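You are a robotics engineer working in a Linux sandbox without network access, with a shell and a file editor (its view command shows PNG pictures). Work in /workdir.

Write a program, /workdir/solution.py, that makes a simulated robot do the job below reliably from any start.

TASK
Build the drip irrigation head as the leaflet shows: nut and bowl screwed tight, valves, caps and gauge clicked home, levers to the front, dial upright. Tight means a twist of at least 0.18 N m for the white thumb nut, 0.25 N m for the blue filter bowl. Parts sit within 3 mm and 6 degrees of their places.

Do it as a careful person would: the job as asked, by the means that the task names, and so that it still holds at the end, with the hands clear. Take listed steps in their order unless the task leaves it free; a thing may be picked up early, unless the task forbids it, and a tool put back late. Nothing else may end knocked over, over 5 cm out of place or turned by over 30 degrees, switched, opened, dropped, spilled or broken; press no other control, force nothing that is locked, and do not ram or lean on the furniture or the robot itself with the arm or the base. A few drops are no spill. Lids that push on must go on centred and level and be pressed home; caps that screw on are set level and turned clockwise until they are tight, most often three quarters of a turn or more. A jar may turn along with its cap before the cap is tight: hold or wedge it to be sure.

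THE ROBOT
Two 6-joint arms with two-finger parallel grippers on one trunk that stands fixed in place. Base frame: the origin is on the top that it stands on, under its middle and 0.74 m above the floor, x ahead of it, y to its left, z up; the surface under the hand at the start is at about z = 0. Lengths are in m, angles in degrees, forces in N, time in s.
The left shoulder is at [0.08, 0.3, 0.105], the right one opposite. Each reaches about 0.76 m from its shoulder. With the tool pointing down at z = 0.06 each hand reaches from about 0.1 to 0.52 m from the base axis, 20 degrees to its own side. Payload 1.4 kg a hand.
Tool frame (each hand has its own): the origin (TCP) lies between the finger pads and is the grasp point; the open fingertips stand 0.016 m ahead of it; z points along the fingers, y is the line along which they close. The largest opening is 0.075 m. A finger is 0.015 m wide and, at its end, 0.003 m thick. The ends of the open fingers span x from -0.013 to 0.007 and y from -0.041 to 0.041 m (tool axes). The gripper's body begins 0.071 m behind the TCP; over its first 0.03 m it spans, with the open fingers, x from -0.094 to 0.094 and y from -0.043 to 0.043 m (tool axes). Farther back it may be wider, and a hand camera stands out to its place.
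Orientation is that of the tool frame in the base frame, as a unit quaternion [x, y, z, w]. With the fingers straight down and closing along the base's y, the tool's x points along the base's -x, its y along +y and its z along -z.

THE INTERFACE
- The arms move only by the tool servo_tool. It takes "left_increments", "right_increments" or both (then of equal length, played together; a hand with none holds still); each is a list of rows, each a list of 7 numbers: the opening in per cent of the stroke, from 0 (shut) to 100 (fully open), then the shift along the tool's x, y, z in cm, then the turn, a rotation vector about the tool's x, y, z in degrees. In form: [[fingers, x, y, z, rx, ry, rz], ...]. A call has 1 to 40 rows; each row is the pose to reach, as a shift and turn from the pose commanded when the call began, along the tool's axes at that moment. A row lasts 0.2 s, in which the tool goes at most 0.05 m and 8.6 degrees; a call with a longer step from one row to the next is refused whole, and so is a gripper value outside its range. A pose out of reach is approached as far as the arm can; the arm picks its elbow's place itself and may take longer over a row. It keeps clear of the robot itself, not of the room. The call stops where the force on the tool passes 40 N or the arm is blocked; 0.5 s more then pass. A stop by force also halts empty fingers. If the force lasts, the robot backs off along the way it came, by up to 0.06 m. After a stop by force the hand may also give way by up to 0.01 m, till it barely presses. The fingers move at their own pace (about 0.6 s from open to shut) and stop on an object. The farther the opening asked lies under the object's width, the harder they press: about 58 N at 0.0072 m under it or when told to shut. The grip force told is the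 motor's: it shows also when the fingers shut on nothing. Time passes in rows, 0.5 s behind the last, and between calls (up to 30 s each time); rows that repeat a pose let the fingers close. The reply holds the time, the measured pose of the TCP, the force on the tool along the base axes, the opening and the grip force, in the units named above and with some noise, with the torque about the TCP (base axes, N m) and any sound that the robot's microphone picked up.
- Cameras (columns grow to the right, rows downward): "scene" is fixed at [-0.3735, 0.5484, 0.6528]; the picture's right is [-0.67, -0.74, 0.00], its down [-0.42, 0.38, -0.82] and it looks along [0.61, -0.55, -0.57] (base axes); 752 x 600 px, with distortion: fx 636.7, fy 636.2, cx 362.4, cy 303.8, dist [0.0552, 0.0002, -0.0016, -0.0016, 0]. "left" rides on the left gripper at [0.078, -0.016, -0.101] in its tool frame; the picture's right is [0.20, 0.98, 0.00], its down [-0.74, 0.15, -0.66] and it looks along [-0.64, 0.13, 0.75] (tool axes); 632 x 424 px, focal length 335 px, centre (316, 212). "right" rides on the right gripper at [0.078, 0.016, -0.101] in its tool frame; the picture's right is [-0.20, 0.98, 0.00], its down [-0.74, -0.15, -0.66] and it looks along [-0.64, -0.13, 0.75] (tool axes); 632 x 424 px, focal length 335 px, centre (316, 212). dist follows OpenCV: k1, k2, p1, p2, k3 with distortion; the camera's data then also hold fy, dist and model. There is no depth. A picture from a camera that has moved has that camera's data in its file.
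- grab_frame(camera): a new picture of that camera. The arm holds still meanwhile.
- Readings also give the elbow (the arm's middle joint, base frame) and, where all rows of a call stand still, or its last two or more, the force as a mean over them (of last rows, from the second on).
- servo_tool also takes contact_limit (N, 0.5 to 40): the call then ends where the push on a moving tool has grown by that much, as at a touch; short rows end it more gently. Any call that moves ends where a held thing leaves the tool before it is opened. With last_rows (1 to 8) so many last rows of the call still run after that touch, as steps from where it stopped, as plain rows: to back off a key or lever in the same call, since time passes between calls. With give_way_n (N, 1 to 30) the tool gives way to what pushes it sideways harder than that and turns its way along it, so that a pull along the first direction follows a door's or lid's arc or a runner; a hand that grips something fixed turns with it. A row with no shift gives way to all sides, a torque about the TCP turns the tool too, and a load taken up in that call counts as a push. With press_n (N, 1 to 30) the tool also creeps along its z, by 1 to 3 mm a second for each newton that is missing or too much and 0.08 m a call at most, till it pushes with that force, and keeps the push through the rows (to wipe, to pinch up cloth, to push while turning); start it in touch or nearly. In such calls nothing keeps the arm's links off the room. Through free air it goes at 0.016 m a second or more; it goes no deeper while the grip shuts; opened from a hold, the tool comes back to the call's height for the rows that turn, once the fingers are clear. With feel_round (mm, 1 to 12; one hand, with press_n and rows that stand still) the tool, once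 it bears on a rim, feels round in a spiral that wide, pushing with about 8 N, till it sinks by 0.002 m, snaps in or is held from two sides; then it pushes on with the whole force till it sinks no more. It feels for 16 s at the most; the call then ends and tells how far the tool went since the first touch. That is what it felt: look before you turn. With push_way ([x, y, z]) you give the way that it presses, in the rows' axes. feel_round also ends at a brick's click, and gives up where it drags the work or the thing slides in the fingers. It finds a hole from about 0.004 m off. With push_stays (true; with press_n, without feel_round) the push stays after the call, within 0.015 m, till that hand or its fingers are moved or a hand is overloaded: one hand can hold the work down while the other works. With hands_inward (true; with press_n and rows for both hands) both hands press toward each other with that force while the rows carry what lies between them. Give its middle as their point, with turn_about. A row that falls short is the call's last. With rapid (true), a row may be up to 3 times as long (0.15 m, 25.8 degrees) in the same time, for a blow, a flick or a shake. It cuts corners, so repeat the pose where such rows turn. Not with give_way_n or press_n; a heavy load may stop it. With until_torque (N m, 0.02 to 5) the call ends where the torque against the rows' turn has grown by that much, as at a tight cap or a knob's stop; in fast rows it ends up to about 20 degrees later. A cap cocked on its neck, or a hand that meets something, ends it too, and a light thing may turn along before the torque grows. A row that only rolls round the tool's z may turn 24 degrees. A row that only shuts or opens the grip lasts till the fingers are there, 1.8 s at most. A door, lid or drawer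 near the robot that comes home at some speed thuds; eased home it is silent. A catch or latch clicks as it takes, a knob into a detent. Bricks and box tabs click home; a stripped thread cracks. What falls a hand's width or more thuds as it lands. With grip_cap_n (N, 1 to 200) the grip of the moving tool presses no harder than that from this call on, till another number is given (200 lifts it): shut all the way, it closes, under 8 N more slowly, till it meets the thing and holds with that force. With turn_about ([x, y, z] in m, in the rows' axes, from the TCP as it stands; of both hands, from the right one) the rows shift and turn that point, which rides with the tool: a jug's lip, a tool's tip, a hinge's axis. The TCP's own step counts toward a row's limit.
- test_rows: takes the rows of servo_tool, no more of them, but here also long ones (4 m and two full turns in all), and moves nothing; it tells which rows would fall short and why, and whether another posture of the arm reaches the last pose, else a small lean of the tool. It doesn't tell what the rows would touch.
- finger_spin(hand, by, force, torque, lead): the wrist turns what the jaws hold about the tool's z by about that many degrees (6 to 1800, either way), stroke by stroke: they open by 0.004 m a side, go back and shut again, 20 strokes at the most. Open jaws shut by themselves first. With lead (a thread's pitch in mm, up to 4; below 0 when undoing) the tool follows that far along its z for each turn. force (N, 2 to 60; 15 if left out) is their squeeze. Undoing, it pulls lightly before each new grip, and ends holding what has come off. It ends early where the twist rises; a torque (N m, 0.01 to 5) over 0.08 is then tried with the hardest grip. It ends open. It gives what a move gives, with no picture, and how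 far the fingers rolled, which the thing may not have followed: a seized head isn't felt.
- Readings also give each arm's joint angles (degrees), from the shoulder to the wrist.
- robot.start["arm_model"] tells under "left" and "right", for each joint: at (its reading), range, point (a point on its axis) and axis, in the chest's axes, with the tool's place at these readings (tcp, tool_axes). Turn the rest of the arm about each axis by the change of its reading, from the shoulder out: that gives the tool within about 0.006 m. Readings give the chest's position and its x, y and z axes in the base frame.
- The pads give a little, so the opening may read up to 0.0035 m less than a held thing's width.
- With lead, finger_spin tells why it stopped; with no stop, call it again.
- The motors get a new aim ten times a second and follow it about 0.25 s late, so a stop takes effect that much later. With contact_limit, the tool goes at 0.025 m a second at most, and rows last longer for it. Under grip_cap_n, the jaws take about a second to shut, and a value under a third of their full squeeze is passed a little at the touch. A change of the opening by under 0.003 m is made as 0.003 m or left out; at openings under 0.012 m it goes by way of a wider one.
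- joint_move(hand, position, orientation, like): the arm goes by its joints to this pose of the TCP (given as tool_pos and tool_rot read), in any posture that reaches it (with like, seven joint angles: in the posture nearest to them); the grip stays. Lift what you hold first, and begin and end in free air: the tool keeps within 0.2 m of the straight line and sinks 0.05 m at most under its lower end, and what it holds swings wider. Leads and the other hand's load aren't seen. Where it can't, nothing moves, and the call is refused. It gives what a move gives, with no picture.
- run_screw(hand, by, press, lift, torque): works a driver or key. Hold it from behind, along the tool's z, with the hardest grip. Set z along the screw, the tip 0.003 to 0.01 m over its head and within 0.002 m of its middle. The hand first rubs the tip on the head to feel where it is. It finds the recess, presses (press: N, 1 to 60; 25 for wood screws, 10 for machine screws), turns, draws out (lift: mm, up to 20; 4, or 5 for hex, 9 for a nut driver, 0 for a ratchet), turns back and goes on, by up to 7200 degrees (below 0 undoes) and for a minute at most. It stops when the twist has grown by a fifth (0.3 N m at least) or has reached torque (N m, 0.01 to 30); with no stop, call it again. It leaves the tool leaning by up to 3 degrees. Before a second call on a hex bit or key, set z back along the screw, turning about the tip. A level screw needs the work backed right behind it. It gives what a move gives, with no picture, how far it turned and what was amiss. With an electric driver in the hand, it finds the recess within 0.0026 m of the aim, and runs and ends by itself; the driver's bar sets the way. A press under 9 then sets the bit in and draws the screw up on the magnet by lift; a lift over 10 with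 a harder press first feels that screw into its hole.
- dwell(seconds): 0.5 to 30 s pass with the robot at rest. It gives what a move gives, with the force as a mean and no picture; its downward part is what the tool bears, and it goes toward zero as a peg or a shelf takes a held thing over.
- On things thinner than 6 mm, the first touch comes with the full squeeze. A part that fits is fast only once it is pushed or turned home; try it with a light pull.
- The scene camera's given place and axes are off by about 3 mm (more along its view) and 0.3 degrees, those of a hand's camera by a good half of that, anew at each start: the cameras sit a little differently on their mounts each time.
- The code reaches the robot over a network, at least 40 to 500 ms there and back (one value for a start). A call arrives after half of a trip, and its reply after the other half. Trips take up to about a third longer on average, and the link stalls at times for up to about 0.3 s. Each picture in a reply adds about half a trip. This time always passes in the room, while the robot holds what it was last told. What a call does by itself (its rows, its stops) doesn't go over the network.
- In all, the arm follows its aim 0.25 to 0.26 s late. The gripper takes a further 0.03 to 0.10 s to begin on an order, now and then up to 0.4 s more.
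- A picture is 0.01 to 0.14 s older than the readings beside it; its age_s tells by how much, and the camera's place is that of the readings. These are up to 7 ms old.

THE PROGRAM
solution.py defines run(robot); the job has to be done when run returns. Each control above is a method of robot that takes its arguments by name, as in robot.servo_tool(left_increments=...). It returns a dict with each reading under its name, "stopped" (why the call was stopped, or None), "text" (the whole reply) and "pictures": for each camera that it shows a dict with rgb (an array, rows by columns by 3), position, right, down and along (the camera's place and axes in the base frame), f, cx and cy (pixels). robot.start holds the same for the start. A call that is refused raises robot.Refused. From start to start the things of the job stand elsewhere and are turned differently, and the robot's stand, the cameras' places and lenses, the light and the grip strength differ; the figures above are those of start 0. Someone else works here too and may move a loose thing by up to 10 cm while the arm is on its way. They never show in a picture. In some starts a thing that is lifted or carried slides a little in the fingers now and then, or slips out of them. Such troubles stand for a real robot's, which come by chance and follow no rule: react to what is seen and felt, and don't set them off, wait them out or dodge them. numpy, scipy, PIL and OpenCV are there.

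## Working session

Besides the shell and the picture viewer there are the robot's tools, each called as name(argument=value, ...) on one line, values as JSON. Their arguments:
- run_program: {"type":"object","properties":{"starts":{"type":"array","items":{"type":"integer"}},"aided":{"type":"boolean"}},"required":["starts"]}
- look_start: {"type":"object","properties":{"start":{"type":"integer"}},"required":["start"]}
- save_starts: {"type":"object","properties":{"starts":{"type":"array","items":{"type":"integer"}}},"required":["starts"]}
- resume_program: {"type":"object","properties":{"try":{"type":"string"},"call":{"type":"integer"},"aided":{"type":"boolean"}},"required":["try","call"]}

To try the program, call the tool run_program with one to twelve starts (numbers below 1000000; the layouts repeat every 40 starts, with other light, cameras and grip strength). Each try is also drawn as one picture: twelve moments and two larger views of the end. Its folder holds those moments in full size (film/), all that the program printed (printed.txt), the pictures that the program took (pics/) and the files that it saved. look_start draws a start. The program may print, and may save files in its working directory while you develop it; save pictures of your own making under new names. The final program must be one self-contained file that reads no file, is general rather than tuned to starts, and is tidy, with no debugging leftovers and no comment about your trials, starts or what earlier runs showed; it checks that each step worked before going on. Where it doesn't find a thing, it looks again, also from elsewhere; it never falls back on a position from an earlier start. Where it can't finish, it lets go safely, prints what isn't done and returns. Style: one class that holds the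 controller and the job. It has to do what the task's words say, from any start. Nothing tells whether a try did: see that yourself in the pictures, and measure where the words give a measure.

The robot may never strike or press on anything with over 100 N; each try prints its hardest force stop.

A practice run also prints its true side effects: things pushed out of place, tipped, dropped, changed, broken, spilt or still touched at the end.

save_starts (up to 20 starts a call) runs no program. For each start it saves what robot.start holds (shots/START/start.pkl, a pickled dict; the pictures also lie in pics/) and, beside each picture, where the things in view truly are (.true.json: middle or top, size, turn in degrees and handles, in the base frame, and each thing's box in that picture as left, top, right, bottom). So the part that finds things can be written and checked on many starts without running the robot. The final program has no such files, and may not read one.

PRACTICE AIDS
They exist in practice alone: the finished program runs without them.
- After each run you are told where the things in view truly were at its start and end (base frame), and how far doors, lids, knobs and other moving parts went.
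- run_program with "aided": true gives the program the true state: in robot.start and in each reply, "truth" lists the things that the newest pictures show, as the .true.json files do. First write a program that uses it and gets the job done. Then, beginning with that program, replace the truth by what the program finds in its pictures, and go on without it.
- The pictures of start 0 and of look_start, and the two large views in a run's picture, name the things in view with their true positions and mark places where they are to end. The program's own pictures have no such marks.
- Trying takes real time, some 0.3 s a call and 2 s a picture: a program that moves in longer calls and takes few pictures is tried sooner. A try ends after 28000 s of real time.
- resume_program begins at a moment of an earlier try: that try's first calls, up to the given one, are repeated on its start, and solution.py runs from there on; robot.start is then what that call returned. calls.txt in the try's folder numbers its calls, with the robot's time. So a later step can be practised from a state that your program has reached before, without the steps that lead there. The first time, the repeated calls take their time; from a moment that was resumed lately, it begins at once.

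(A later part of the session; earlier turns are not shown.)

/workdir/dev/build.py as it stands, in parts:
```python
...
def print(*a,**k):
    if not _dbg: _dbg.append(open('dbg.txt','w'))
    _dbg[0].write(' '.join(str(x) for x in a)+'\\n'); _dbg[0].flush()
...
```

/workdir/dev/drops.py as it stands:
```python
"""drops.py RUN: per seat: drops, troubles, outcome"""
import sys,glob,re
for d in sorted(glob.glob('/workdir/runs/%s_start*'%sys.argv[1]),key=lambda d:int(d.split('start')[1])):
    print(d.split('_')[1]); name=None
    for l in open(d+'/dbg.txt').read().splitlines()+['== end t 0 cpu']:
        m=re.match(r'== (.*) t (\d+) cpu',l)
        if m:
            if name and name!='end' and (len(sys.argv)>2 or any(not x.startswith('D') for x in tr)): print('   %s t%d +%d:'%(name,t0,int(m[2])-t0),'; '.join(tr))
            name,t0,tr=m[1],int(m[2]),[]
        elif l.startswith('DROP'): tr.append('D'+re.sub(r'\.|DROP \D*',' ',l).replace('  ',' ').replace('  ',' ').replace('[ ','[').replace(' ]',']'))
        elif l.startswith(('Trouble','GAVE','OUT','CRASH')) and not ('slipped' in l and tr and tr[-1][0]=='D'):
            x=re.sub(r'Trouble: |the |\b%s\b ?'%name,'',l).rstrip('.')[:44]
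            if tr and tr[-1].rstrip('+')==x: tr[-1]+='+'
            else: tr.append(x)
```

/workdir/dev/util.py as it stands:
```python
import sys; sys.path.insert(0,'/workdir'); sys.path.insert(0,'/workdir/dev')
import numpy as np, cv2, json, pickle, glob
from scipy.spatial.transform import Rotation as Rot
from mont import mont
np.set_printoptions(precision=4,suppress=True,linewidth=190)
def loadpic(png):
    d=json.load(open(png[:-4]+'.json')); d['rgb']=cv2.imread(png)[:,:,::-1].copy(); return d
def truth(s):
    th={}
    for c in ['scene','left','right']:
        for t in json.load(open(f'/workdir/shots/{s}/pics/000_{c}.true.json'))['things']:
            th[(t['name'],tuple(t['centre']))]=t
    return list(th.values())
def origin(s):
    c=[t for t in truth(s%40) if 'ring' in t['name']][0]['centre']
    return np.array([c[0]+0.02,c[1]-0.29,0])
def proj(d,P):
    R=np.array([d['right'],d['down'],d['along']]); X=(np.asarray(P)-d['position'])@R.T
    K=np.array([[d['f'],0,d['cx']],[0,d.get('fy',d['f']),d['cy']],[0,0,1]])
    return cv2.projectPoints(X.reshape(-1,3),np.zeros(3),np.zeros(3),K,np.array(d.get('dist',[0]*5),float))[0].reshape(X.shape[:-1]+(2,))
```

```bash
cd /workdir && cat runs/035_start298/printed.txt | head; grep -n "stopped\|snap" runs/035_start298/calls.txt | cut -c1-260 | head -20; grep -n "== gauge" -A60 runs/032_start137/dbg.txt | grep -v "load\|plan" | cut -c1-200 | head -50
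```

```text
Trouble: the fingers did not close on the pack (gap 0 mm).
Trouble: the pack is not where it was seen.
Trouble: the gauge did not click home.
Trouble: the gauge did not click home.
The head is built.
142:== gauge t 874 cpu 39 wall 1214
143-    look left score 0.60 n 13 reach 6 surprise 0.8 moved [0. 0. 0. 0. 0. 0.]
144-  seen gauge q 2.8 turn_known False | T d=[2. 0. 1.] yaw 158 tilt 180 z 0
146-  at grasp [-0.36  0.24 -1.3   0.18  0.26  0.2 ] 1.3
147-    look left score 0.68 n 29 reach 6 surprise 0.1 moved [ 0. -0. -0.  0.  0.  0.]
149-  to spare [302.9  475.71  23.6 ] lean 44
150-  down [ 0.04  0.8  -0.21  0.31 -2.11 -0.18] 2.8 | T d=[ 0. -0.  1.] yaw 62 tilt 92 z -10
151-  seen gauge q 3.4 turn_known False | T d=[ 1. -1.  0.] yaw 60 tilt 90 z -9
153-  at grasp [-3.87  1.1   0.49  1.73 -0.75 -0.03] -0.30000000000000004
155-  to spare [404.72 -18.08   8.  ] lean 50
157-  over rim 22 [ 0.29  0.33  9.93  0.1  -0.31  0.19]
158-  sunk 0 [ 0.39  0.01  1.86  0.08 -0.12  0.07] 1.3 | T d=[ 1. -1.  4.] yaw 121 tilt 0 z 11
159-  down [ 0.39  0.01  1.86  0.08 -0.12  0.07] 1.1 | T d=[ 1. -1.  4.] yaw 121 tilt 0 z 11
160-  down [ 0.55 -0.04  1.15  0.03 -0.25  0.02] 1.2 | T d=[ 1. -1.  3.] yaw 121 tilt 1 z 10
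161-  seen gauge q 3.7 turn_known True | T d=[ 0. -0.  0.] yaw 121 tilt 0 z 8
163-  at grasp [-0.38  0.61 -0.   -0.48  0.64  0.  ] -1.4000000000000001
165-  to final [274.56  76.69  46.  ] lean 16
167-  over rim 58 [-0.26  0.6  18.14 -1.3  -0.28  0.69]
168-  sunk 0 [ 0.15 -0.2   7.77 -0.65 -0.94 -0.91] 7.8 | T d=[ 0. -1.  8.] yaw -91 tilt 1 z 53
169-  sunk 3 [-0.14 -0.2   7.57 -0.61 -0.89 -1.03] 8.899999999999999 | T d=[ 0. -1.  8.] yaw -91 tilt 1 z 53
170-  sunk 8 [-0.52 -0.26  7.05 -0.6  -0.82 -1.07] 12.799999999999999 | T d=[ 0. -0.  8.] yaw -91 tilt 1 z 53
172-  over rim 58 [ 0.16 -0.12 13.57 -1.33 -0.42  0.41]
173-  sunk 0 [-0.51 -0.11  6.93 -0.29 -0.27  0.09] 8.6 | T d=[ 0. -0.  7.] yaw -90 tilt 1 z 53
174-    ! 1035.3 stopped in row 2 (left hand): the force on the tool passed its limit at 44 N (the readings are from after the stop); the commanded pose is now the measured one None [ 0.7 -2.5  7.6]
175-  pushed 40 [ 0.7 -2.5  7.6] [273.22  77.04  49.61] | T d=[ 1. -0.  0.] yaw -90 tilt 2 z 49
176-Trouble: the gauge did not click home.
178-  to final [274.56  76.69  46.  ] lean 16
180-  over rim 58 [ 0.01  0.31 10.25 -0.97 -0.19  0.22]
181-  sunk 0 [-0.85 -0.11  6.43 -0.3  -0.34 -0.33] 10.3 | T d=[ 0. -0.  7.] yaw -90 tilt 1 z 52
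182-    ! 1062.8 stopped in row 3 (left hand): the force on the tool passed its limit at 41 N (the readings are from after the stop); the commanded pose is now the measured one None [ 0.6 -2.3  8.4]
183-  pushed 36 [ 0.6 -2.3  8.4] [273.26  76.81  49.28] | T d=[1. 0. 1.] yaw -91 tilt 2 z 49
184-Trouble: the gauge did not click home.
186-  to spare [404.72 -18.08   8.  ] lean 17
188-  over rim 22 [-0.09  0.3  11.09 -1.3  -0.18  0.38]
189-  sunk 0 [-0.34 -1.08  0.51 -0.64  0.34 -0.01] -2.6 | T d=[ 1. -1.  1.] yaw -150 tilt 1 z 8
190-  down [-0.34 -1.08  0.51 -0.64  0.34 -0.01] -1.8 | T d=[ 1. -1.  1.] yaw -150 tilt 1 z 8
191-  seen gauge q 3.7 turn_known True | T d=[-0. -0. -0.] yaw -150 tilt 0 z 8
193-  at grasp [ 0.84 -1.66 -0.8  -1.23 -0.4  -0.13] 0.7000000000000001
195-  to final [274.56  76.69  46.  ] lean 1
197-  over rim 58 [ 0.05  0.23 10.74 -1.31 -0.07  0.58]
198-  sunk 0 [-1.15  0.36 -0.43  0.14  0.03 -0.17] 5.6 | T d=[ 0. -0. -1.] yaw -90 tilt 1 z 45
199-    ! 1125.8 None snap [ 1.5 -1.3 16.3]
200-  pushed 16 [ 1.5 -1.3 16.3] [272.68  76.13  43.38] | T d=[2. 1. 1.] yaw -90 tilt 1 z 44
201-== cap t 1132 cpu 57 wall 1523
202-  seen cap q 3.4 turn_known True | T d=[-0. -0.  0.] yaw -115 tilt 0 z 0
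```

```bash
cd /workdir && head -3 runs/035_start298/calls.txt | cut -c1-300; wc -l runs/035_start298/calls.txt; ls runs/035_start298; for r in runs/03[0-7]_start*18 runs/03[0-7]_start*58 runs/03[0-7]_start*98 runs/03[0-7]_start*38 runs/03[0-7]_start*78; do [ -f $r/dbg.txt ] && echo $r && grep "== gauge" -A90 $r/dbg.txt | awk '/== cap/{exit} /pushed|to final/{print}' | cut -c1-130; done
```

```text
1 2.0 s servo_tool
2 3.4 s servo_tool
3 6.1 s servo_tool
802 runs/035_start298/calls.txt
calls.txt
film
film.png
pics
printed.txt
solution.py
runs/030_start118
runs/032_start158
  to final [268.21 -28.7   46.  ] lean 12
  pushed 20 [-0.2 -0.1 16.3] [269.91 -28.03  41.3 ] | T d=[-2. -1.  3.] yaw -90 tilt 1 z 44
runs/033_start198
  to final [267.26 -26.53  46.  ] lean 4
  pushed 24 [ 2.1 -3.8 18.5] [267.74 -25.66  41.8 ] | T d=[-1. -1.  2.] yaw -89 tilt 1 z 44
runs/037_start298
  to final [265.23 278.52  46.  ] lean 15
  pushed 44 [ 0.3 -0.8  5.1] [264.72 279.42  43.21] | T d=[ 1. -0.  1.] yaw -91 tilt 1 z 44
runs/033_start238
runs/034_start278
  to final [259.98 -17.69  46.  ] lean 12
  pushed 28 [-1.5  1.3 24.1] [261.15 -17.35  39.65] | T d=[-1. -0.  4.] yaw -90 tilt 1 z 44
```

```bash
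cd /workdir && cat > /tmp/g2.py <<'E'
import glob,re
rows=[]
for f in sorted(glob.glob('runs/0[23]*_start*/dbg.txt')):
    cur=None; lean=None; sunk=None
    run=f.split('/')[1]; 
    for l in open(f):
        m=re.match(r'== (.*) t ',l)
        if m: cur=m.group(1).split()[-1]
        m=re.match(r'\s+to final .* lean (\d+)',l)
        if m: lean=int(m.group(1))
        m=re.match(r'\s+sunk .*z (\d+)',l)
        if m: sunk=int(m.group(1))
        m=re.match(r'\s+pushed (\d+)',l)
        if m: rows.append((run,cur,int(m.group(1)),lean,sunk))
import collections
by=collections.defaultdict(dict)
for run,cur,f,lean,sunk in rows: by[run].setdefault(cur,[]).append((f,lean,sunk))
for run,d in by.items():
    if 'gauge' in d and max(x[0] for x in d['gauge'])>=28:
        print(run,'gauge',d['gauge'],'cap',[x[0] for x in d.get('cap',[])],'valve',[x[0] for x in d.get('valve',[])],'head',[x[0] for x in d.get('head',[])])
E
python3 /tmp/g2.py
```

```text
026_start62 gauge [(28, 10, 45)] cap [36] valve [24, 24, 20, 16] head [32, 20]
026_start73 gauge [(28, 0, 45)] cap [32] valve [24, 24, 20, 20] head [24, 20, 20]
026_start78 gauge [(32, 1, 46)] cap [32] valve [24, 20, 20, 20] head [24]
030_start102 gauge [(28, 5, 46)] cap [40] valve [28, 20, 32, 20] head [20, 24, 28, 24]
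030_start93 gauge [(36, 1, 45)] cap [16] valve [20, 24, 24, 28] head [20, 32, 24, 24]
030_start95 gauge [(32, 4, 45)] cap [20] valve [20, 20, 32] head [24, 20, 44, 44, 44, 28]
032_start122 gauge [(32, 11, 46)] cap [32] valve [20, 24, 32, 20] head [20, 28, 24, 24]
032_start124 gauge [(32, 4, 45)] cap [28] valve [24, 20, 20, 16] head [24, 20, 20, 20]
032_start137 gauge [(40, 16, 53), (36, 16, 52), (16, 1, 45)] cap [20] valve [20, 32, 20, 32] head [28, 20, 28, 20]
032_start148 gauge [(28, 0, 46)] cap [36] valve [24, 24, 24, 28] head [20, 20, 24]
032_start156 gauge [(28, 2, 47)] cap [24] valve [28, 24, 36, 24] head [28, 24, 20, 24]
033_start162 gauge [(28, 10, 45)] cap [24] valve [20, 20, 28, 24] head [24, 24, 24, 24]
033_start173 gauge [(32, 0, 45)] cap [32] valve [16, 24, 24, 20] head [28, 24, 24, 20]
033_start175 gauge [(32, 1, 45)] cap [28] valve [24, 28, 24, 36] head [20, 20, 32, 24]
033_start182 gauge [(28, 10, 45)] cap [36] valve [24, 16, 20, 24] head [40, 20, 28, 24, 28]
033_start188 gauge [(36, 1, 45)] cap [28] valve [24, 28, 24, 24] head [20, 24, 20, 32]
034_start246 gauge [(28, 0, 48)] cap [28] valve [24, 28, 28, 24] head [16, 24, 20, 20]
034_start251 gauge [(28, 1, 47)] cap [20] valve [24, 24, 28, 24] head [24, 24, 32, 24]
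034_start278 gauge [(28, 12, 45)] cap [20] valve [32, 28, 24, 24] head [32, 28, 24, 24]
037_start298 gauge [(44, 15, 48)] cap [32] valve [28, 20, 20, 36] head [24, 20, 28, 28]
037_start317 gauge [(28, 0, 48)] cap [] valve [20, 32] head [28, 36]
```

```bash
cd /workdir && cat dev/slips.py | head -30; grep -l "slipped" runs/0[23]*_start*/dbg.txt runs/035*/printed.txt 2>/dev/null | grep -v 037_ | grep -v 036_ | while read f; do echo $f; grep -B3 "slipped" $f | cut -c1-170; done | head -120
```

```text
"""slips.py RUN..: calls in which the gap of a closed grip changed"""
import sys,glob,pickle,numpy as np
for pat in sys.argv[1:]:
  for f in sorted(glob.glob('/workdir/runs/%s*/log.pkl'%pat)):
    try: L=pickle.load(open(f,'rb'))
    except Exception: continue
    st={}; picks=0
    for n,kw,r in L:
        if n!='servo_tool' or 't' not in r: continue
        nm=[k for k in kw if k.endswith('increments')][0].split('_')[0]; op=kw[nm+'_increments'][-1][0]; g=r[nm+'_finger_gap']*1e3; z=r[nm+'_tool_pos'][2]*1e3
        if op>0: st.pop(nm,None); continue
        if nm not in st: st[nm]=dict(g=g,z=z,k=0,t=r['t']); picks+=1; continue
        s=st[nm]; s['k']+=1
        if abs(g-s['g'])>2.5 or 'left the tool' in r['text']:
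            print(f.split('/')[-2],'t %.0f call %d after grip (%.0fs), gap %.1f->%.1f, z %.0f->%.0f'%(r['t'],s['k'],r['t']-s['t'],s['g'],g,s['z'],z),'left' if 'left the tool' in r['text'] else '',r.get('heard') or ''); s['g']=g
runs/030_start84/dbg.txt
  to final [274.81 -84.63  46.  ] lean 1
  load 0.09 1.2 [ 1.24  0.04  0.27 -0.01  0.58 -1.22] slid 0.14 [-3.81 -0.35 -5.42  0.09  0.11 -1.63] | T d=[ -3.   1. -19.] yaw -95 tilt 8 z 54
    ! 1113.6 stopped in row 3 (right hand): the held thing left the tool; the commanded pose is now the measured one None [0.3 0.5 1.7]
Trouble: the red valve slipped out of the fingers.
runs/030_start95/dbg.txt
  at grasp [ 0.77 -0.33  1.47  0.05 -1.   -0.  ] 0.30000000000000004
  load 0.07 0.7 [-0.11 -0.21 -0.07 -0.35 -0.03 -2.21] slid 0.69 [10.22  0.09 18.55  0.65  1.01  3.87] | T d=[ -5.  -1. -20.] yaw -93 tilt 1 z 58
    ! 1180.1 stopped in row 7 (right hand): the held thing left the tool; the commanded pose is now the measured one None [-0.6 -0.8 -0.4]
Trouble: the yellow valve slipped out of the fingers.
runs/034_start241/dbg.txt
  plan left 3.6 lean 46 change [ 3.97 -0.19 -0.98  1.04  1.42  0.35]
  at grasp [-2.11  0.38 -1.96 -0.18  0.74 -0.09] -0.8
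    ! 661.1 stopped in row 5 (left hand): the held thing left the tool; the commanded pose is now the measured one thud [ 0.6 -1.4 -2.5]
Trouble: the bowl slipped out of the fingers.
runs/035_start304/printed.txt
Trouble: the ring slipped out of the fingers.
runs/035_start305/printed.txt
Trouble: the gauge slipped out of the fingers.
runs/035_start317/printed.txt
Trouble: the gauge slipped out of the fingers.
```

```bash
cd /workdir && cat src/10_models.py | sed -n 60,195p; sed -n 175,246p src/30_arm.py
```

```text
    x, y, z = np.ascontiguousarray(points.T)
    for k in np.nonzero(((low < points.max(0)) & (high > points.min(0))).all(1))[0]:
        near = np.nonzero((z < high[k, 2]) & (x > low[k, 0]) & (x < high[k, 0]) & (y > low[k, 1]) & (y < high[k, 1]))[0]
        local = np.abs((points[near] - solids["centre"][k]) @ solids["axes"][k])
        if solids["round"][k]:
            local[:, 0], local[:, 1] = np.hypot(local[:, 0], local[:, 1]), 0
        beyond = local - solids["half"][k]
        result[near] = np.minimum(result[near], length(np.maximum(beyond, 0)) + np.minimum(beyond.max(1), 0))
    return result


def distance_to_line(start, end, points):
    way, offset = (end - start)[..., None, :], points - start[..., None, :]
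    share = np.clip((offset * way).sum(-1) / length(way) ** 2, 0, 1)
    return length(offset - share[..., None] * way)


# The manifold's middle is the origin of the fixtures, and the middle of its foot that of a part.
FILTER_Y, GAUGE_Y = 135, 50
SOCKET_Y = {"red": -20, "blue": -72, "yellow": -124, "green": -176}
RACK_HOLES = np.array([[130, y, 8] for y in (-45, -125, -190, -255, -320)]) * MM
RACK_TOPS = np.array([[130, y, 22] for y in (-85, -157, -222, -287)]) * MM
RING_STAND = np.array([-20, 290, 12]) * MM
BENCH_TOP = np.array([[-360, -585], [500, 585]]) * MM
FIXTURES = joined(
    block((-44.2, 44.2), (-219.5, 219.5), (0, 7.1), "steel"),
    rod((-196.8, 190.7), 14, "grey", (24, 0), axis=1),
    rod((190.7, 215.1), 16.2, "blue", (24, 0), axis=1),
    rod((-212.9, -196.8), 16.1, "grey", (24, 0), axis=1),
    rod((7.1, 48.4), 31.9, "grey", (0, FILTER_Y)),
    rod((48.4, 70), 24.4, "grey", (0, FILTER_Y)),
    rod((70, 124.5), 7.7, "black", (0, FILTER_Y)),
    rod((124.5, 137.3), 3.8, "black", (0, FILTER_Y)),
    rod((30, 56.6), 12, "grey", (0, GAUGE_Y), 6.5),
    *[rod((30, 41.4), 12, "grey", (0, y)) for y in SOCKET_Y.values()],
    *[rod((41.4, 57), 12.3, colour, (0, y), 6.5) for colour, y in SOCKET_Y.items()],
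    *[block((13.2 * side, 23 * side), (y - 5, y + 5), (7.1, 28.8), "black")
      for side in (-1, 1) for y in (87, -46, -150)],
    block((114, 146), (-340.3, -19.7), (0, 21.3), "wood"),
    block((118.6, 141.4), (-19.7, 1.2), (0, 2.8), "steel"),
    block((118.6, 141.4), (-361.2, -340.3), (0, 2.8), "steel"),
    rod((0, 10.6), 27, "wood", (-20, 290)),
    rod((10.6, 15.9), 21.2, "wood", (-20, 290)),
    block((-31.4, -8.6), (242.5, 337.5), (0, 2.8), "steel"))


def lowest_point(shape):
    """Height of the shape's lowest point."""
    slope = np.abs(shape["axes"][:, 2]) * shape["half"]
    reach = np.where(shape["round"], length(slope[:, :2]) + slope[:, 2], slope.sum(1))
    return (shape["centre"][:, 2] - reach).min()


def part_kind(name, colour, shape, height, width, grip, free, rests, turns=0, squeeze=200, rolls=(0,), racked=False):
    """A kind of part, known by its colour.

    It is gripped across its width at the height grip, and the fingertips may go where its height lies within
    free. It rests on the bench at the tilts given and looks the same in so many turns about its axis (0 for any).
    """
    resting = []
    for tilt in rests:
        for roll in rolls if tilt % 180 else (0,):
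            p = pose(axes=about(1, tilt * DEG) @ about(2, roll * DEG)) @ pose([0, 0, -height / 2 * MM])
            resting.append(shifted(p, -lowest_point(placed(shape, p)) * Z))
    return SimpleNamespace(name=name, colour=colour, shape=shape, height=height * MM, width=width * MM, grip=grip * MM,
                           free=np.array(free) * MM, rests=resting, turns=turns, squeeze=squeeze, racked=racked,
                           lever=len(rolls) > 1, middle=np.array([0, 0, height / 2]) * MM)


def valve_kind(colour):
    shape = joined(rod((0, 14.2), 6.1, "black"), rod((14.2, 39.4), 11.1, "black"), rod((39.4, 54.9), 11.2, colour),
                   rod((54.9, 66.3), 5.6, "black"), rod((-17.1, -5), 7.5, colour, (0, 26.3), axis=0),
                   block((-26.1, -17.1), (-2.1, 2.1), (16.3, 37.8), colour))
    return part_kind(colour + " valve", colour, shape, 68, 23, 47, (39, 90), (90, 0), turns=1,
                     rolls=(-100, 0, 100), racked=True)


def ring_poses(foot, ways):
    """The ring round a post: level at the foot, or cocked in one of the ways (tilt, height, shift to the low side)."""
    cocked = [pose(foot * [1, 1, 0] + MM * (height * Z - shift * high), turn(tilt * DEG * np.cross(high, Z)))
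              for high in heading(np.arange(0, 360, 30) * DEG) for tilt, height, shift in ways]
    return np.array([pose(foot), *(cocked @ pose(-RING.middle))])


RING = part_kind("ring", "rubber", rod((0, 5.5), 29.4, "rubber", bore=24.9), 6, 4.5, 4, (-3, 6), (0, 20, 32))
PACK = part_kind("pack", "orange", rod((0, 13.2), 20.8, "orange", bore=8.4), 14, 42, 8, (0, 14), (0, 90), squeeze=20)
NUT = part_kind("nut", "white", rod((0, 14), 18, "white", bore=3.9), 15, 36, 8, (0, 15), (0, 90), squeeze=35)
CAP = part_kind("cap", "white", joined(rod((0, 11), 11.4, "white", bore=6.5), rod((11, 16.5), 11.4, "white")),
                18, 23, 9, (0, 18), (0, 90, 180))
BOWL = part_kind("bowl", "bowl", joined(rod((0, 22.3), 29.2, "black", bore=25), rod((22.3, 94.6), 28.2, "bowl"),
                                        rod((94.6, 97.1), 28.2, "black"), rod((97.1, 109.4), 6.7, "black")),
                 111, 57, 66, (0, 111), (0, 90.7))
GAUGE = part_kind("gauge", "black", joined(rod((0, 13.2), 6.2, "brass"), rod((13.2, 27.2), 9, "brass"),
                                           rod((27.2, 43.4), 23.6, "black"), rod((43.4, 43.8), 21.7, "white")),
                  44, 48, 35, (14, 44), (0, 57, 90, 180), turns=1, racked=True)
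BARBS = joined(*[rod((20.8, 31), 1.7, "black", (x, y)) for x in (-5.5, 5.5) for y in (-5.5, 5.5)])
HEAD = part_kind("head", "black", joined(rod((0, 13), 12.6, "black", bore=6.5), rod((13, 20.8), 12.6, "black"), BARBS),
                 32, 26, 11, (0, 32), (0, 90, 180), turns=4)
VALVES = {colour: valve_kind(colour) for colour in SOCKET_Y}
KINDS = (BOWL, *VALVES.values(), RING, PACK, GAUGE, HEAD, NUT, CAP)
RING_ON_STAND = ring_poses(RING_STAND, ((15, 17, 2), (12, 16, 8), (29, 20, 5.5)))
RING_ON_NECK = ring_poses(np.array([0, FILTER_Y, 50]) * MM, ((10, 58, 0), (12, 66, 0), (22, 67, 1.5), (31, 67.5, 4)))

MAST = joined(rod((0, 50), 52, "steel", traced=False), rod((50, 100), 40, "black", traced=False),
              beam(np.array([0, 0, 0.07]), np.array([-0.3, 0, 0.75]), 30))
ARM_FOOT = joined(rod((0, 150), 40, "black", traced=False), block((-38, 38), (-103, 103), (0, 8), "black", False))
HAND = joined(block((-95, 10), (-70, 70), (-100, -55), "black", False),
              block((-45, 10), (-55, 55), (-55, 18), "black", False),
              rod((-170, -100), 42, "black", (-44, 0), traced=False),
              block((10, 102), (-38, 38), (-126, -84), "black", False))

LEAFLET_LEAN = pose(axes=about(1, 28 * DEG))
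LEAFLET = joined(placed(block((-3, 12), (-213, 213), (0, 302), "white", False), LEAFLET_LEAN),
                 block((120, 195), (-213, 213), (0, 215), "white", False),
                 block((5, 195), (-213, 213), (0, 10), "white", False))
LEAFLET_PRINT = (" .+...++.........+...       ",
                 " ...  ...... ..  ....       ",
                 ".     ..    ...    ++     ..",
                 "                            ",
                 "          +                 ",
                 " ##++.    +                 ",
                 "   ..+. .+#..  .+..    +.   ",
                 "      ....++++   .. .  .. . ",
                 ".    .++  .+.... ....     # ",
                 " ..                         ",
                 " ..      .     + .+.  . ... ",
                 " +.      ...  .#+... +#++.. ",
                 " ..+++. .#+..    ..+   ..+. ",
                 "     ..  ...+.......        ",
                 "    #         .. .          ",
                 "   .#  .      ............. ",
                 "   ##++++++   +####+####### ",
                 "  .########   +############ ",
                 "     ..+###+  ............  ",
                 "... ........................")



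def hand_screens(tool, gap):
    """The fingers and their carriage as convex sets of planes: what they hide from the hand's camera."""
    levels = ((17.5, (-8, 9), 4.5), (-12, (-31, 9), 9), (-55, (-62, 9), 26), (-72, (-62, 9), 28))
    screens = [hull_planes([(x, y, z) for x in (-95, 8) for y in (-75, 75) for z in (-61, -92)])]
    for sign in (-1, 1):
        for section in (levels[:2], levels[1:]):
            screens.append(hull_planes([(x, sign * (gap / 2 / MM + y), z)
                                        for z, xs, thick in section for x in xs for y in (-1.5, thick)]))
    return [planes @ inverse(tool) for planes in screens]


def load_balls(kind, grasp):
    heights = np.arange(0.003, kind.height, 0.015)
    radius = kind.shape["half"][:, :2].max()
    return np.c_[apply(grasp, np.outer(heights, Z)), np.full(len(heights), max(radius, 0.014))]


def grasps_of(kind):
    """Tool poses in the part's frame, by their turn about its axis and their tilt, and what speaks against each.

    The fingers close across the part's axis, or on the ends of a short part. The ring is taken by its wall,
    with either finger inside.
    """
    if kind is RING:
        sides = pose(np.outer([1, -1], 0.026 * Y) - TIPS)
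        return pose(0.004 * Z, about(2, SPINS) @ about(1, np.pi))[:, None] @ sides, np.zeros((len(SPINS), 2))
    spin, tilt = lattice(SPINS, np.arange(-175, 181, 5) * DEG).T
    beyond = 0.0015 + 0.006 * np.abs(np.cos(tilt)) + 0.007 * np.abs(np.sin(tilt))
    height = np.where(np.cos(tilt) >= 0, np.maximum(kind.grip, kind.free[0] + beyond),
                      np.minimum(kind.grip, kind.free[1] - beyond))
    tools = pose(np.outer(height, Z), about(2, spin) @ about(1, np.pi - tilt)) @ pose(-PADS)
    balls = hand_balls(kind.width + 0.008, 0)
    room = distance_to(kind.shape, apply(tools, balls[:, :3]).reshape(-1, 3)).reshape(len(tools), -1) - balls[:, 3]
    costs = np.where(room.min(1) > 0, 2 * np.maximum(1 - room.min(1) / 0.003, 0), np.inf)
    costs += 1.5 * kind.lever * (1 - np.cos(spin))
    tools, costs = tools.reshape(len(SPINS), -1, 4, 4), costs.reshape(len(SPINS), -1)
    if kind.height > 0.04:
        return tools, costs
    endwise = pose(kind.middle, about(2, SPINS)[:, None] @ about(0, np.array([-90, 90]) * DEG)) @ pose(-PADS)
    return np.concatenate([tools, endwise], 1), np.c_[costs, np.full((len(SPINS), 2), 3.0)]


def span_of(kind, grasp):
    """How thick the part is between the fingers."""
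    return kind.height if abs(grasp[2, 1]) > 0.7 and kind is not RING else kind.width


def opening_for(kind, grasp):
    return 0.022 if kind is RING else min(span_of(kind, grasp) + 0.014, STROKE)


def centred(kind, held):
    """A part's pose in the tool frame once the closing fingers have lined it up."""
    if kind is RING:
        return shifted(held, (np.sign(held[1, 3]) * 0.0265 - held[1, 3]) * Y)
    axis = held[:3, 2]
    endwise = abs(axis[1]) > 0.7
    aligned = unit(axis * ([0, 1, 0] if endwise else [1, 0, 1]))
    pinched = held[:3, 3] + axis * (kind.height / 2 if endwise else (PADS - held[:3, 3]) @ axis)
    return motion(pinched, np.r_[-pinched[1] * Y, np.cross(axis, aligned)]) @ held


def make_place(kind, p, rims=(), final=False, pushed=False, drop=0.0):
    """Where a part can rest, with the heights of the rims that it passes on the way and the turns it may not have."""
    fits = np.array([lowest_point(placed(kind.shape, p @ pose(axes=about(2, spin)))) > -0.002 for spin in SPINS])
    if final and kind.turns:
        fits = np.arange(len(SPINS)) % (len(SPINS) // kind.turns) == 0
    return SimpleNamespace(kind=kind, pose=shifted(p, drop * Z), rims=list(rims), final=final, pushed=pushed,
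                           barred=np.where(fits, 0.5 * drop / MM, np.inf),
                           rise=max([0.02] + [rim + 0.008 - p[2, 3] for rim in rims]))
```

```bash
cd /workdir && python3 dev/drops.py 037 2>&1 | cut -c1-200 | head -100
```

```text
start280
   pack t380 +568: D 418 [0 135 126]; does not come down to its place; slipped out of fingers; no is to be seen; cannot be gripped where it lies; no is to be seen; cannot be gripped where it lies; no 
   pack t948 +446: no is to be seen++; GAVE UP 
   nut t1394 +681: D 1418 [13 263 171]; no is to be seen; does not show clearly; no is to be seen++; GAVE UP 
   bowl t2075 +-2075: D 2106 [6 483 49]; does not come down to its place; left arm was held up on its way; OUT OF TIME
start281
   gauge t74 +95: D 94 [133 -44 156]; cannot be gripped where it lies++++++; GAVE UP 
   red valve t169 +192: D 184 [101 -159 158]; right arm fell short
   blue valve t361 +505: D 380 [-2 -74 71]; no is to be seen; does not show clearly; no is to be seen++; GAVE UP 
   green valve t909 +453: D 922 [1 -176 91]; no is to be seen+++; GAVE UP 
   head t1435 +125: D 1458 [24 -219 210]; fingers stand on something
start282
   pack t439 +334: D 465 [1 133 150]; does not come down to its place+++++; GAVE UP 
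   nut t916 +601: D 946 [2 131 146]; no is to be seen++++; GAVE UP 
   bowl t1517 +177: D 1536 [46 126 190]; D 1576 [119 251 44]; slid through fingers
start283
   blue valve t153 +463: D 170 [-3 -71 76]; no is to be seen+++; GAVE UP 
   yellow valve t616 +169: D 631 [127 -284 152]; cannot be gripped where it lies+++
   green valve t785 +202: D 800 [138 -189 93]; does not come down to its place
start284
   pack t174 +91: fingers did not close on (gap 0 mm); is not where it was seen; D 215 [-104 71 22]
   pack t351 +301: D 383 [4 133 161]; does not come down to its place+++++; GAVE UP 
   pack t652 +287: does not go in; does not sit right; is not where it was seen
   bowl t1009 +196: D 1025 [100 186 219]; D 1066 [43 133 182]; does not show clearly
start298
start304
   pack t156 +304: D 178 [4 134 159]; does not come down to its place+++++; GAVE UP 
   pack t460 +310: D 483 [-0 135 141]; does not come down to its place+++++; GAVE UP 
   pack t770 +82: D 786 [-17 138 209]; is not where it was seen
   nut t949 +308: D 964 [-5 138 197]; D 1004 [-95 300 55]; left arm fell short; does not go in
   bowl t1257 +200: is not where it was seen; D 1290 [0 133 134]
start305
   gauge t100 +457: D 140 [146 -34 95]; does not show clearly+; no is to be seen+; does not show clearly++; GAVE UP 
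   yellow valve t766 +500: D 784 [1 -122 83]; no is to be seen+++; GAVE UP 
   green valve t1266 +488: D 1282 [1 -176 105]; no is to be seen+++; GAVE UP 
   head t1754 +91: is not where it was seen; fingers do not get round part; D 1796 [-106 -184 27]
   head t1845 +187: D 1870 [133 -286 42]; does not come down to its place++++; does not show clearly; cannot be gripped where it lies; GAVE UP 
start306
   pack t235 +311: D 257 [-1 133 141]; does not come down to its place+; does not sit still in fingers; does not come down to its place++; GAVE UP 
   pack t546 +438: D 574 [-1 135 134]; does not go in; slipped out of fingers; does not come down to its place+++++; GAVE UP 
start310
   pack t347 +111: D 368 [-66 -54 163]; fingers did not close on (gap 0 mm); is not where it was seen
   nut t625 +403: D 647 [119 436 195]; D 687 [96 233 196]; does not go in+
start313
   gauge t84 +161: D 113 [1 52 70]; D 186 [129 -165 294]; cannot be gripped where it lies+++++; GAVE UP 
   yellow valve t526 +202: D 548 [2 -122 95]; fingers do not get round part
   green valve t728 +423: D 755 [133 -190 57]; no is to be seen+
start317
   blue valve t185 +471: D 204 [-4 -73 69]; does not show clearly; no is to be seen++; GAVE UP 
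   green valve t702 +66: D 722 [-2 -172 76]; cannot be gripped where it lies+++++; GAVE UP 
```

```bash
cd /workdir && grep -n "DROP pack" -A22 runs/037_start282/dbg.txt | sed -n '/t 465/,+22p' | cut -c1-200; echo; grep -n "DROP pack t 178" -A22 runs/037_start304/dbg.txt | cut -c1-200;  cat dev/at.py | head -30
```

```text
69:DROP pack t 465 [  1. 133. 150.]
70-Trouble: the pack slipped out of the fingers.
71-    look left score 0.00 n 0 reach 6 surprise 0.0 moved [ 0.  0. -0.  0.  0.  0.]
72-  seen pack q 4.1 turn_known True | T d=[-3.  2. -1.] yaw 112 tilt 0 z 0
73-  plan left 3.0 lean 15 change [-3.13  7.63  3.91  0.   -0.92 -0.04]
74-  at grasp [-2.43 -0.27 -3.03  0.04  0.76  0.11] 3.5
75-  load 0.70 3.4 [ 1.58  1.29  0.61  0.01 -0.9   0.19] slid 0.70 [ 1.6   1.29  0.57 -0.01 -0.92  0.2 ] | T d=[-0. -0.  0.] yaw 68 tilt 1 z 148
76-  to final [268.92  77.88  86.  ] lean 16
77-  over rim 138 [-1.   -0.56 60.72 -1.62 -1.59  0.04]
78-  sunk 0 [-1.1   0.8  43.1   0.07 -0.08  0.08] 0.5 | T d=[-0. -0. -0.] yaw -177 tilt 0 z 86
79-  load 0.71 3.6 [ 1.34  1.32  1.17 -0.1  -1.68  0.22] slid 0.71 [ 1.31  1.32  1.23 -0.07 -1.84  0.21] | T d=[0. 0. 1.] yaw 68 tilt 1 z 128
80-  over rim 125 [ 0.07  0.54 41.42 -2.06 -1.98 -0.28]
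81-  sunk 0 [-0.1   0.3  23.57 -0.1   0.08  0.04] -1.0999999999999999 | T d=[-0. -0. -0.] yaw -177 tilt 0 z 86
82-  down [-0.1   0.3  23.57 -0.1   0.08  0.04] 0.1 | T d=[-0. -0. -0.] yaw -177 tilt 0 z 86
83-  down [-0.38  0.19 11.16 -0.82 -0.53  0.23] 13.5 | T d=[-0. -0. -0.] yaw -177 tilt 0 z 86
84-  down [-0.54 -0.31 10.79 -1.2  -0.92 -0.  ] 15.1 | T d=[-0. -0. -0.] yaw -177 tilt 0 z 86
85-Trouble: the pack does not come down to its place.
86-  load 0.77 3.3 [ 1.22  1.3   0.32  0.06 -1.38  0.18] slid 0.77 [ 1.25  1.3   0.27  0.06 -1.36  0.18] | T d=[1. 0. 2.] yaw 24 tilt 2 z 154
87-  to final [268.92  77.88  86.  ] lean 15
88-  over rim 138 [-0.14  0.   53.69 -1.   -0.84 -0.03]
89-  sunk 0 [ 0.13  0.08 44.1  -0.15 -0.18 -0.18] -0.2999999999999998 | T d=[-0. -0. -0.] yaw -177 tilt 0 z 86
90-  load 0.71 3.4 [ 1.3   1.25  0.3   0.23 -1.66  0.13] slid 0.71 [ 1.37  1.24  0.22  0.21 -1.75  0.14] | T d=[0. 0. 1.] yaw 24 tilt 1 z 129
91-  over rim 125 [ 0.18 -0.28 41.43 -1.68 -0.9  -0.56]

23:DROP pack t 178 [  4. 134. 159.]
24-Trouble: the pack slipped out of the fingers.
25-    look left score 0.25 n 10 reach 6 surprise 0.0 moved [ 0. -0. -0.  0.  0.  0.]
26-  seen pack q 4.1 turn_known True | T d=[-0.  0.  0.] yaw 0 tilt 0 z 0
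27-  plan left 2.5 lean 15 change [-4.82  1.02  0.99  0.03  0.88  0.21]
28-  at grasp [ 0.95  0.02 -0.19  0.05 -0.1  -0.68] 2.4
29-  load 0.74 2.6 [ 0.63  0.67  1.56 -0.05 -1.05  0.03] slid 0.75 [ 0.13  0.72  2.28 -0.02 -1.96  0.02] | T d=[-0. -0.  1.] yaw 44 tilt 2 z 149
30-  to final [269.68 271.12  72.  ] lean 14
31-  over rim 138 [ 0.31  0.19 71.35 -0.32 -3.16 -0.74]
32-  sunk 0 [-0.94  0.8  57.62 -0.25 -0.21 -0.04] -1.1 | T d=[ 0. -1. -0.] yaw 36 tilt 0 z 72
33-  load 0.84 3.2 [ 0.52  0.71  2.05 -0.06 -1.23  0.03] slid 0.86 [ 0.25  0.75  2.43 -0.02 -1.61  0.02] | T d=[ 0. -1.  1.] yaw 43 tilt 2 z 129
34-  over rim 125 [ 0.17  0.05 56.56 -0.57 -3.11 -0.83]
35-  sunk 0 [-0.6   0.21 39.29 -0.14 -0.38 -0.42] 1.6999999999999997 | T d=[ 0. -1. -0.] yaw 36 tilt 0 z 72
36-  down [-0.6   0.21 39.29 -0.14 -0.38 -0.42] 2.8 | T d=[ 0. -1. -0.] yaw 36 tilt 0 z 72
37-  down [-0.36  0.19 12.71 -0.21 -1.4  -0.16] 16.8 | T d=[ 0. -1. -0.] yaw 36 tilt 0 z 72
38-  down [-0.03  0.26 12.61  0.02 -1.98 -0.1 ] 19.4 | T d=[ 0. -1. -0.] yaw 36 tilt 0 z 72
39-Trouble: the pack does not come down to its place.
40-  load 0.76 2.9 [ 0.49  0.94  1.43 -0.69 -0.22  0.2 ] slid 0.79 [ 0.16  0.94  1.91 -0.71 -0.65  0.2 ] | T d=[-0.  1.  0.] yaw -31 tilt 3 z 153
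41-  to final [269.68 271.12  72.  ] lean 15
42-  over rim 138 [-0.7   0.09 68.24 -0.21 -1.93  0.05]
43-  sunk 0 [ 0.38  0.24 58.47 -0.06 -0.02 -0.02] -1.3000000000000003 | T d=[ 0. -1. -0.] yaw 36 tilt 0 z 72
44-  load 0.84 2.7 [ 0.55  0.88  1.34 -0.63 -0.09  0.18] slid 0.84 [ 0.42  0.9   1.53 -0.61 -0.22  0.18] | T d=[-0.  0.  1.] yaw -31 tilt 3 z 129
45-  over rim 125 [ 0.13 -0.31 57.05 -0.5  -2.49 -0.43]
"""at.py cols scale RUN_startS:t0-t1[:step] ... : pictures by robot time"""
from lib import *
from PIL import Image,ImageDraw
cols,sc=int(sys.argv[1]),float(sys.argv[2]); sel=[]
for a in sys.argv[3:]:
    run,span,*step=a.split(':'); t0,t1=map(float,span.split('-')); pics,L=runpics('/workdir/runs/'+run)
    sel+=[(run[-3:],f,r['t']) for f,c,r,i in pics if t0<=r['t']<=t1][::int(step[0]) if step else 1]
W,H=int(632*sc),int(424*sc); im=Image.new('RGB',(W*cols,H*((len(sel)+cols-1)//cols)))
for i,(s,f,t) in enumerate(sel):
    p=Image.open(f).convert('RGB').resize((W,H),Image.LANCZOS); ImageDraw.Draw(p).text((3,3),'%s %s t%.0f'%(s,os.path.basename(f)[:-4],t),fill=(255,255,0)); im.paste(p,(W*(i%cols),H*(i//cols)))
im.save('/workdir/v/a.png'); print(len(sel))
```

```bash
cd /workdir && cat dev/state.py; cat dev/x_dev.py | head -70; cat dev/lib.py
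```

```text
"""restore(run,pic): an Assembler as it was at that look, and the view"""
from ov import *
class R:
    def note(self,*a,**k): pass
def restore(name,pic):
    run=sorted(glob.glob(f'/workdir/runs/{name}*'),key=len)[0]; pics,L=runpics(run)
    r=R(); r.start=dict(L[0][2]); r.start['pictures']={c:loadpic(f'{run}/pics/000_{c}.png') for c in ('scene','left','right')}
    A=Assembler(r); A.versus=lambda *a:''
    f,c,last,i=[p for p in pics if int(os.path.basename(p[0]).split('_')[0])==pic][0]
    j=[k for k in range(i+1,i+3) if L[k][0]=='note:look'][0]; n=L[j][1]
    A.read(last)
    for arm in A.arms:
        for x in L[:j+1]:
            if x[0]=='note:look' and x[1]['arm']==arm.name and x[1]['sighting'] is not None:
                arm.sightings.append(x[1]['sighting'])
                if len(arm.sightings)<8: calibrate(arm)
        if arm.sightings: calibrate(arm); calibrate(arm)
        arm.aim=arm.q.copy()
    A.bench,A.leaflet=n['bench'],n['leaflet']; A.make_seats()
    A.parts=[SimpleNamespace(kind=KN[k],pose=P,fitted=ft,quality=2.0,turn_known=True) for k,P,ft in n['parts']]
    for p in A.parts:
        if p.fitted: min((s for s in A.seats if s.kind is p.kind and not s.done),key=lambda s:length(s.pose[:3,3]-p.pose[:3,3])).done=True
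    arm=A.busy=[a for a in A.arms if a.name==n['arm']][0]; arm.q,arm.play=n['q'],n['play']
    if n['load']:
        arm.load=SimpleNamespace(kind=KN[n['load'][0]],grasp=n['load'][1],gripped=n['load'][1],turn_known=True,troubles=0,fitted=False,quality=2.0,gap=arm.gap)
    v=view_of(f,n); v.robot=n['robot']; v.anchored=n['anchored']; A.truth=L[i][2].get('truth')
    return A,arm,v
KIND_OF={'ring':RING,'pack':PACK,'nut':NUT,'cap':CAP,'bowl':BOWL,'gauge':GAUGE,'head':HEAD}
def kind_of(t):
    w=t['name'].split(); return VALVES[w[0]] if w[-1]=='valve' else KIND_OF.get(w[-1])
def true_origin(A):
    c=[t for t in A.robot.start['truth'] if 'ring' in t['name']]
    if c: return np.array([c[0]['centre'][0]+0.02,c[0]['centre'][1]-0.29,0])
    if not hasattr(A,'origin0'):
        c=[t for t in (A.truth or []) if 'ring' in t['name']]
        if not c: return A.bench[:3,3]
        A.origin0=np.array([c[0]['centre'][0]+0.02,c[0]['centre'][1]-0.29,0])
    return A.origin0
def versus(A,kind,p):
    if not A.truth or not A.robot.start.get('truth'): return ''
    c=[t for t in A.truth if kind_of(t) is kind]
    if not c: return '| -'
    mid=apply(pose(true_origin(A))@inverse(A.bench)@p,kind.middle+[-0.008*kind.lever,0,0])
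    t=min(c,key=lambda t:length(mid-t['centre']))
    return '| T d=%s yaw %.0f tilt %.0f z %.0f'%(((t['centre']-mid)/MM).round(0),t['yaw'],t['tilt'],t['foot_top_z'][0]/MM)
def clock(A): return [r['t'] for n,k,r in A.robot.log if 't' in r][-1]
import sys,glob,os
sys.path.insert(0,'/workdir/dev')
from util import *
_src=''.join(open(_f).read() for _f in sorted(glob.glob('/workdir/src/[0-8]*.py')))
_all='/tmp/all_%d.py'%(hash(_src)%7 if 0 else 0); open(_all,'w').write(_src)
exec(compile(_src,_all,'exec'))
def draw(view,edges,match=None,scale=2,img=None,col=None):
    im=img if img is not None else cv2.resize(np.clip(view.image*1.15,0,255).astype(np.uint8)[:,:,::-1],None,fx=scale,fy=scale,interpolation=cv2.INTER_CUBIC)
    px=(project(view,edges.points)+0.5)*scale-0.5
    for k,p in enumerate(px):
        c=col or ((0,255,0) if match is None or match[k]>0.4 else (0,0,255))
        cv2.circle(im,(int(round(p[0]*16)),int(round(p[1]*16))),12,c,-1,cv2.LINE_AA,4)
    return im
def runlog(run):
    """yields (kind, kw, reply, png files) """
    L=pickle.load(open(run+'/log.pkl','rb'))
    return L
def runpics(run):
    """list of (png, camera, last readings, index in log)"""
    L=runlog(run); files=sorted(glob.glob(run+'/pics/*.png'),key=lambda f:int(os.path.basename(f).split('_')[0]))
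    files=[f for f in files if not os.path.basename(f).startswith('000_')]
    out=[];k=0;last=None
    for i,(n,kw,r) in enumerate(L):
        if 't' in r: last=r
        if n=='grab_frame':
            if k<len(files): out.append((files[k],kw['camera'],last,i))
            k+=1
    return out,L
```

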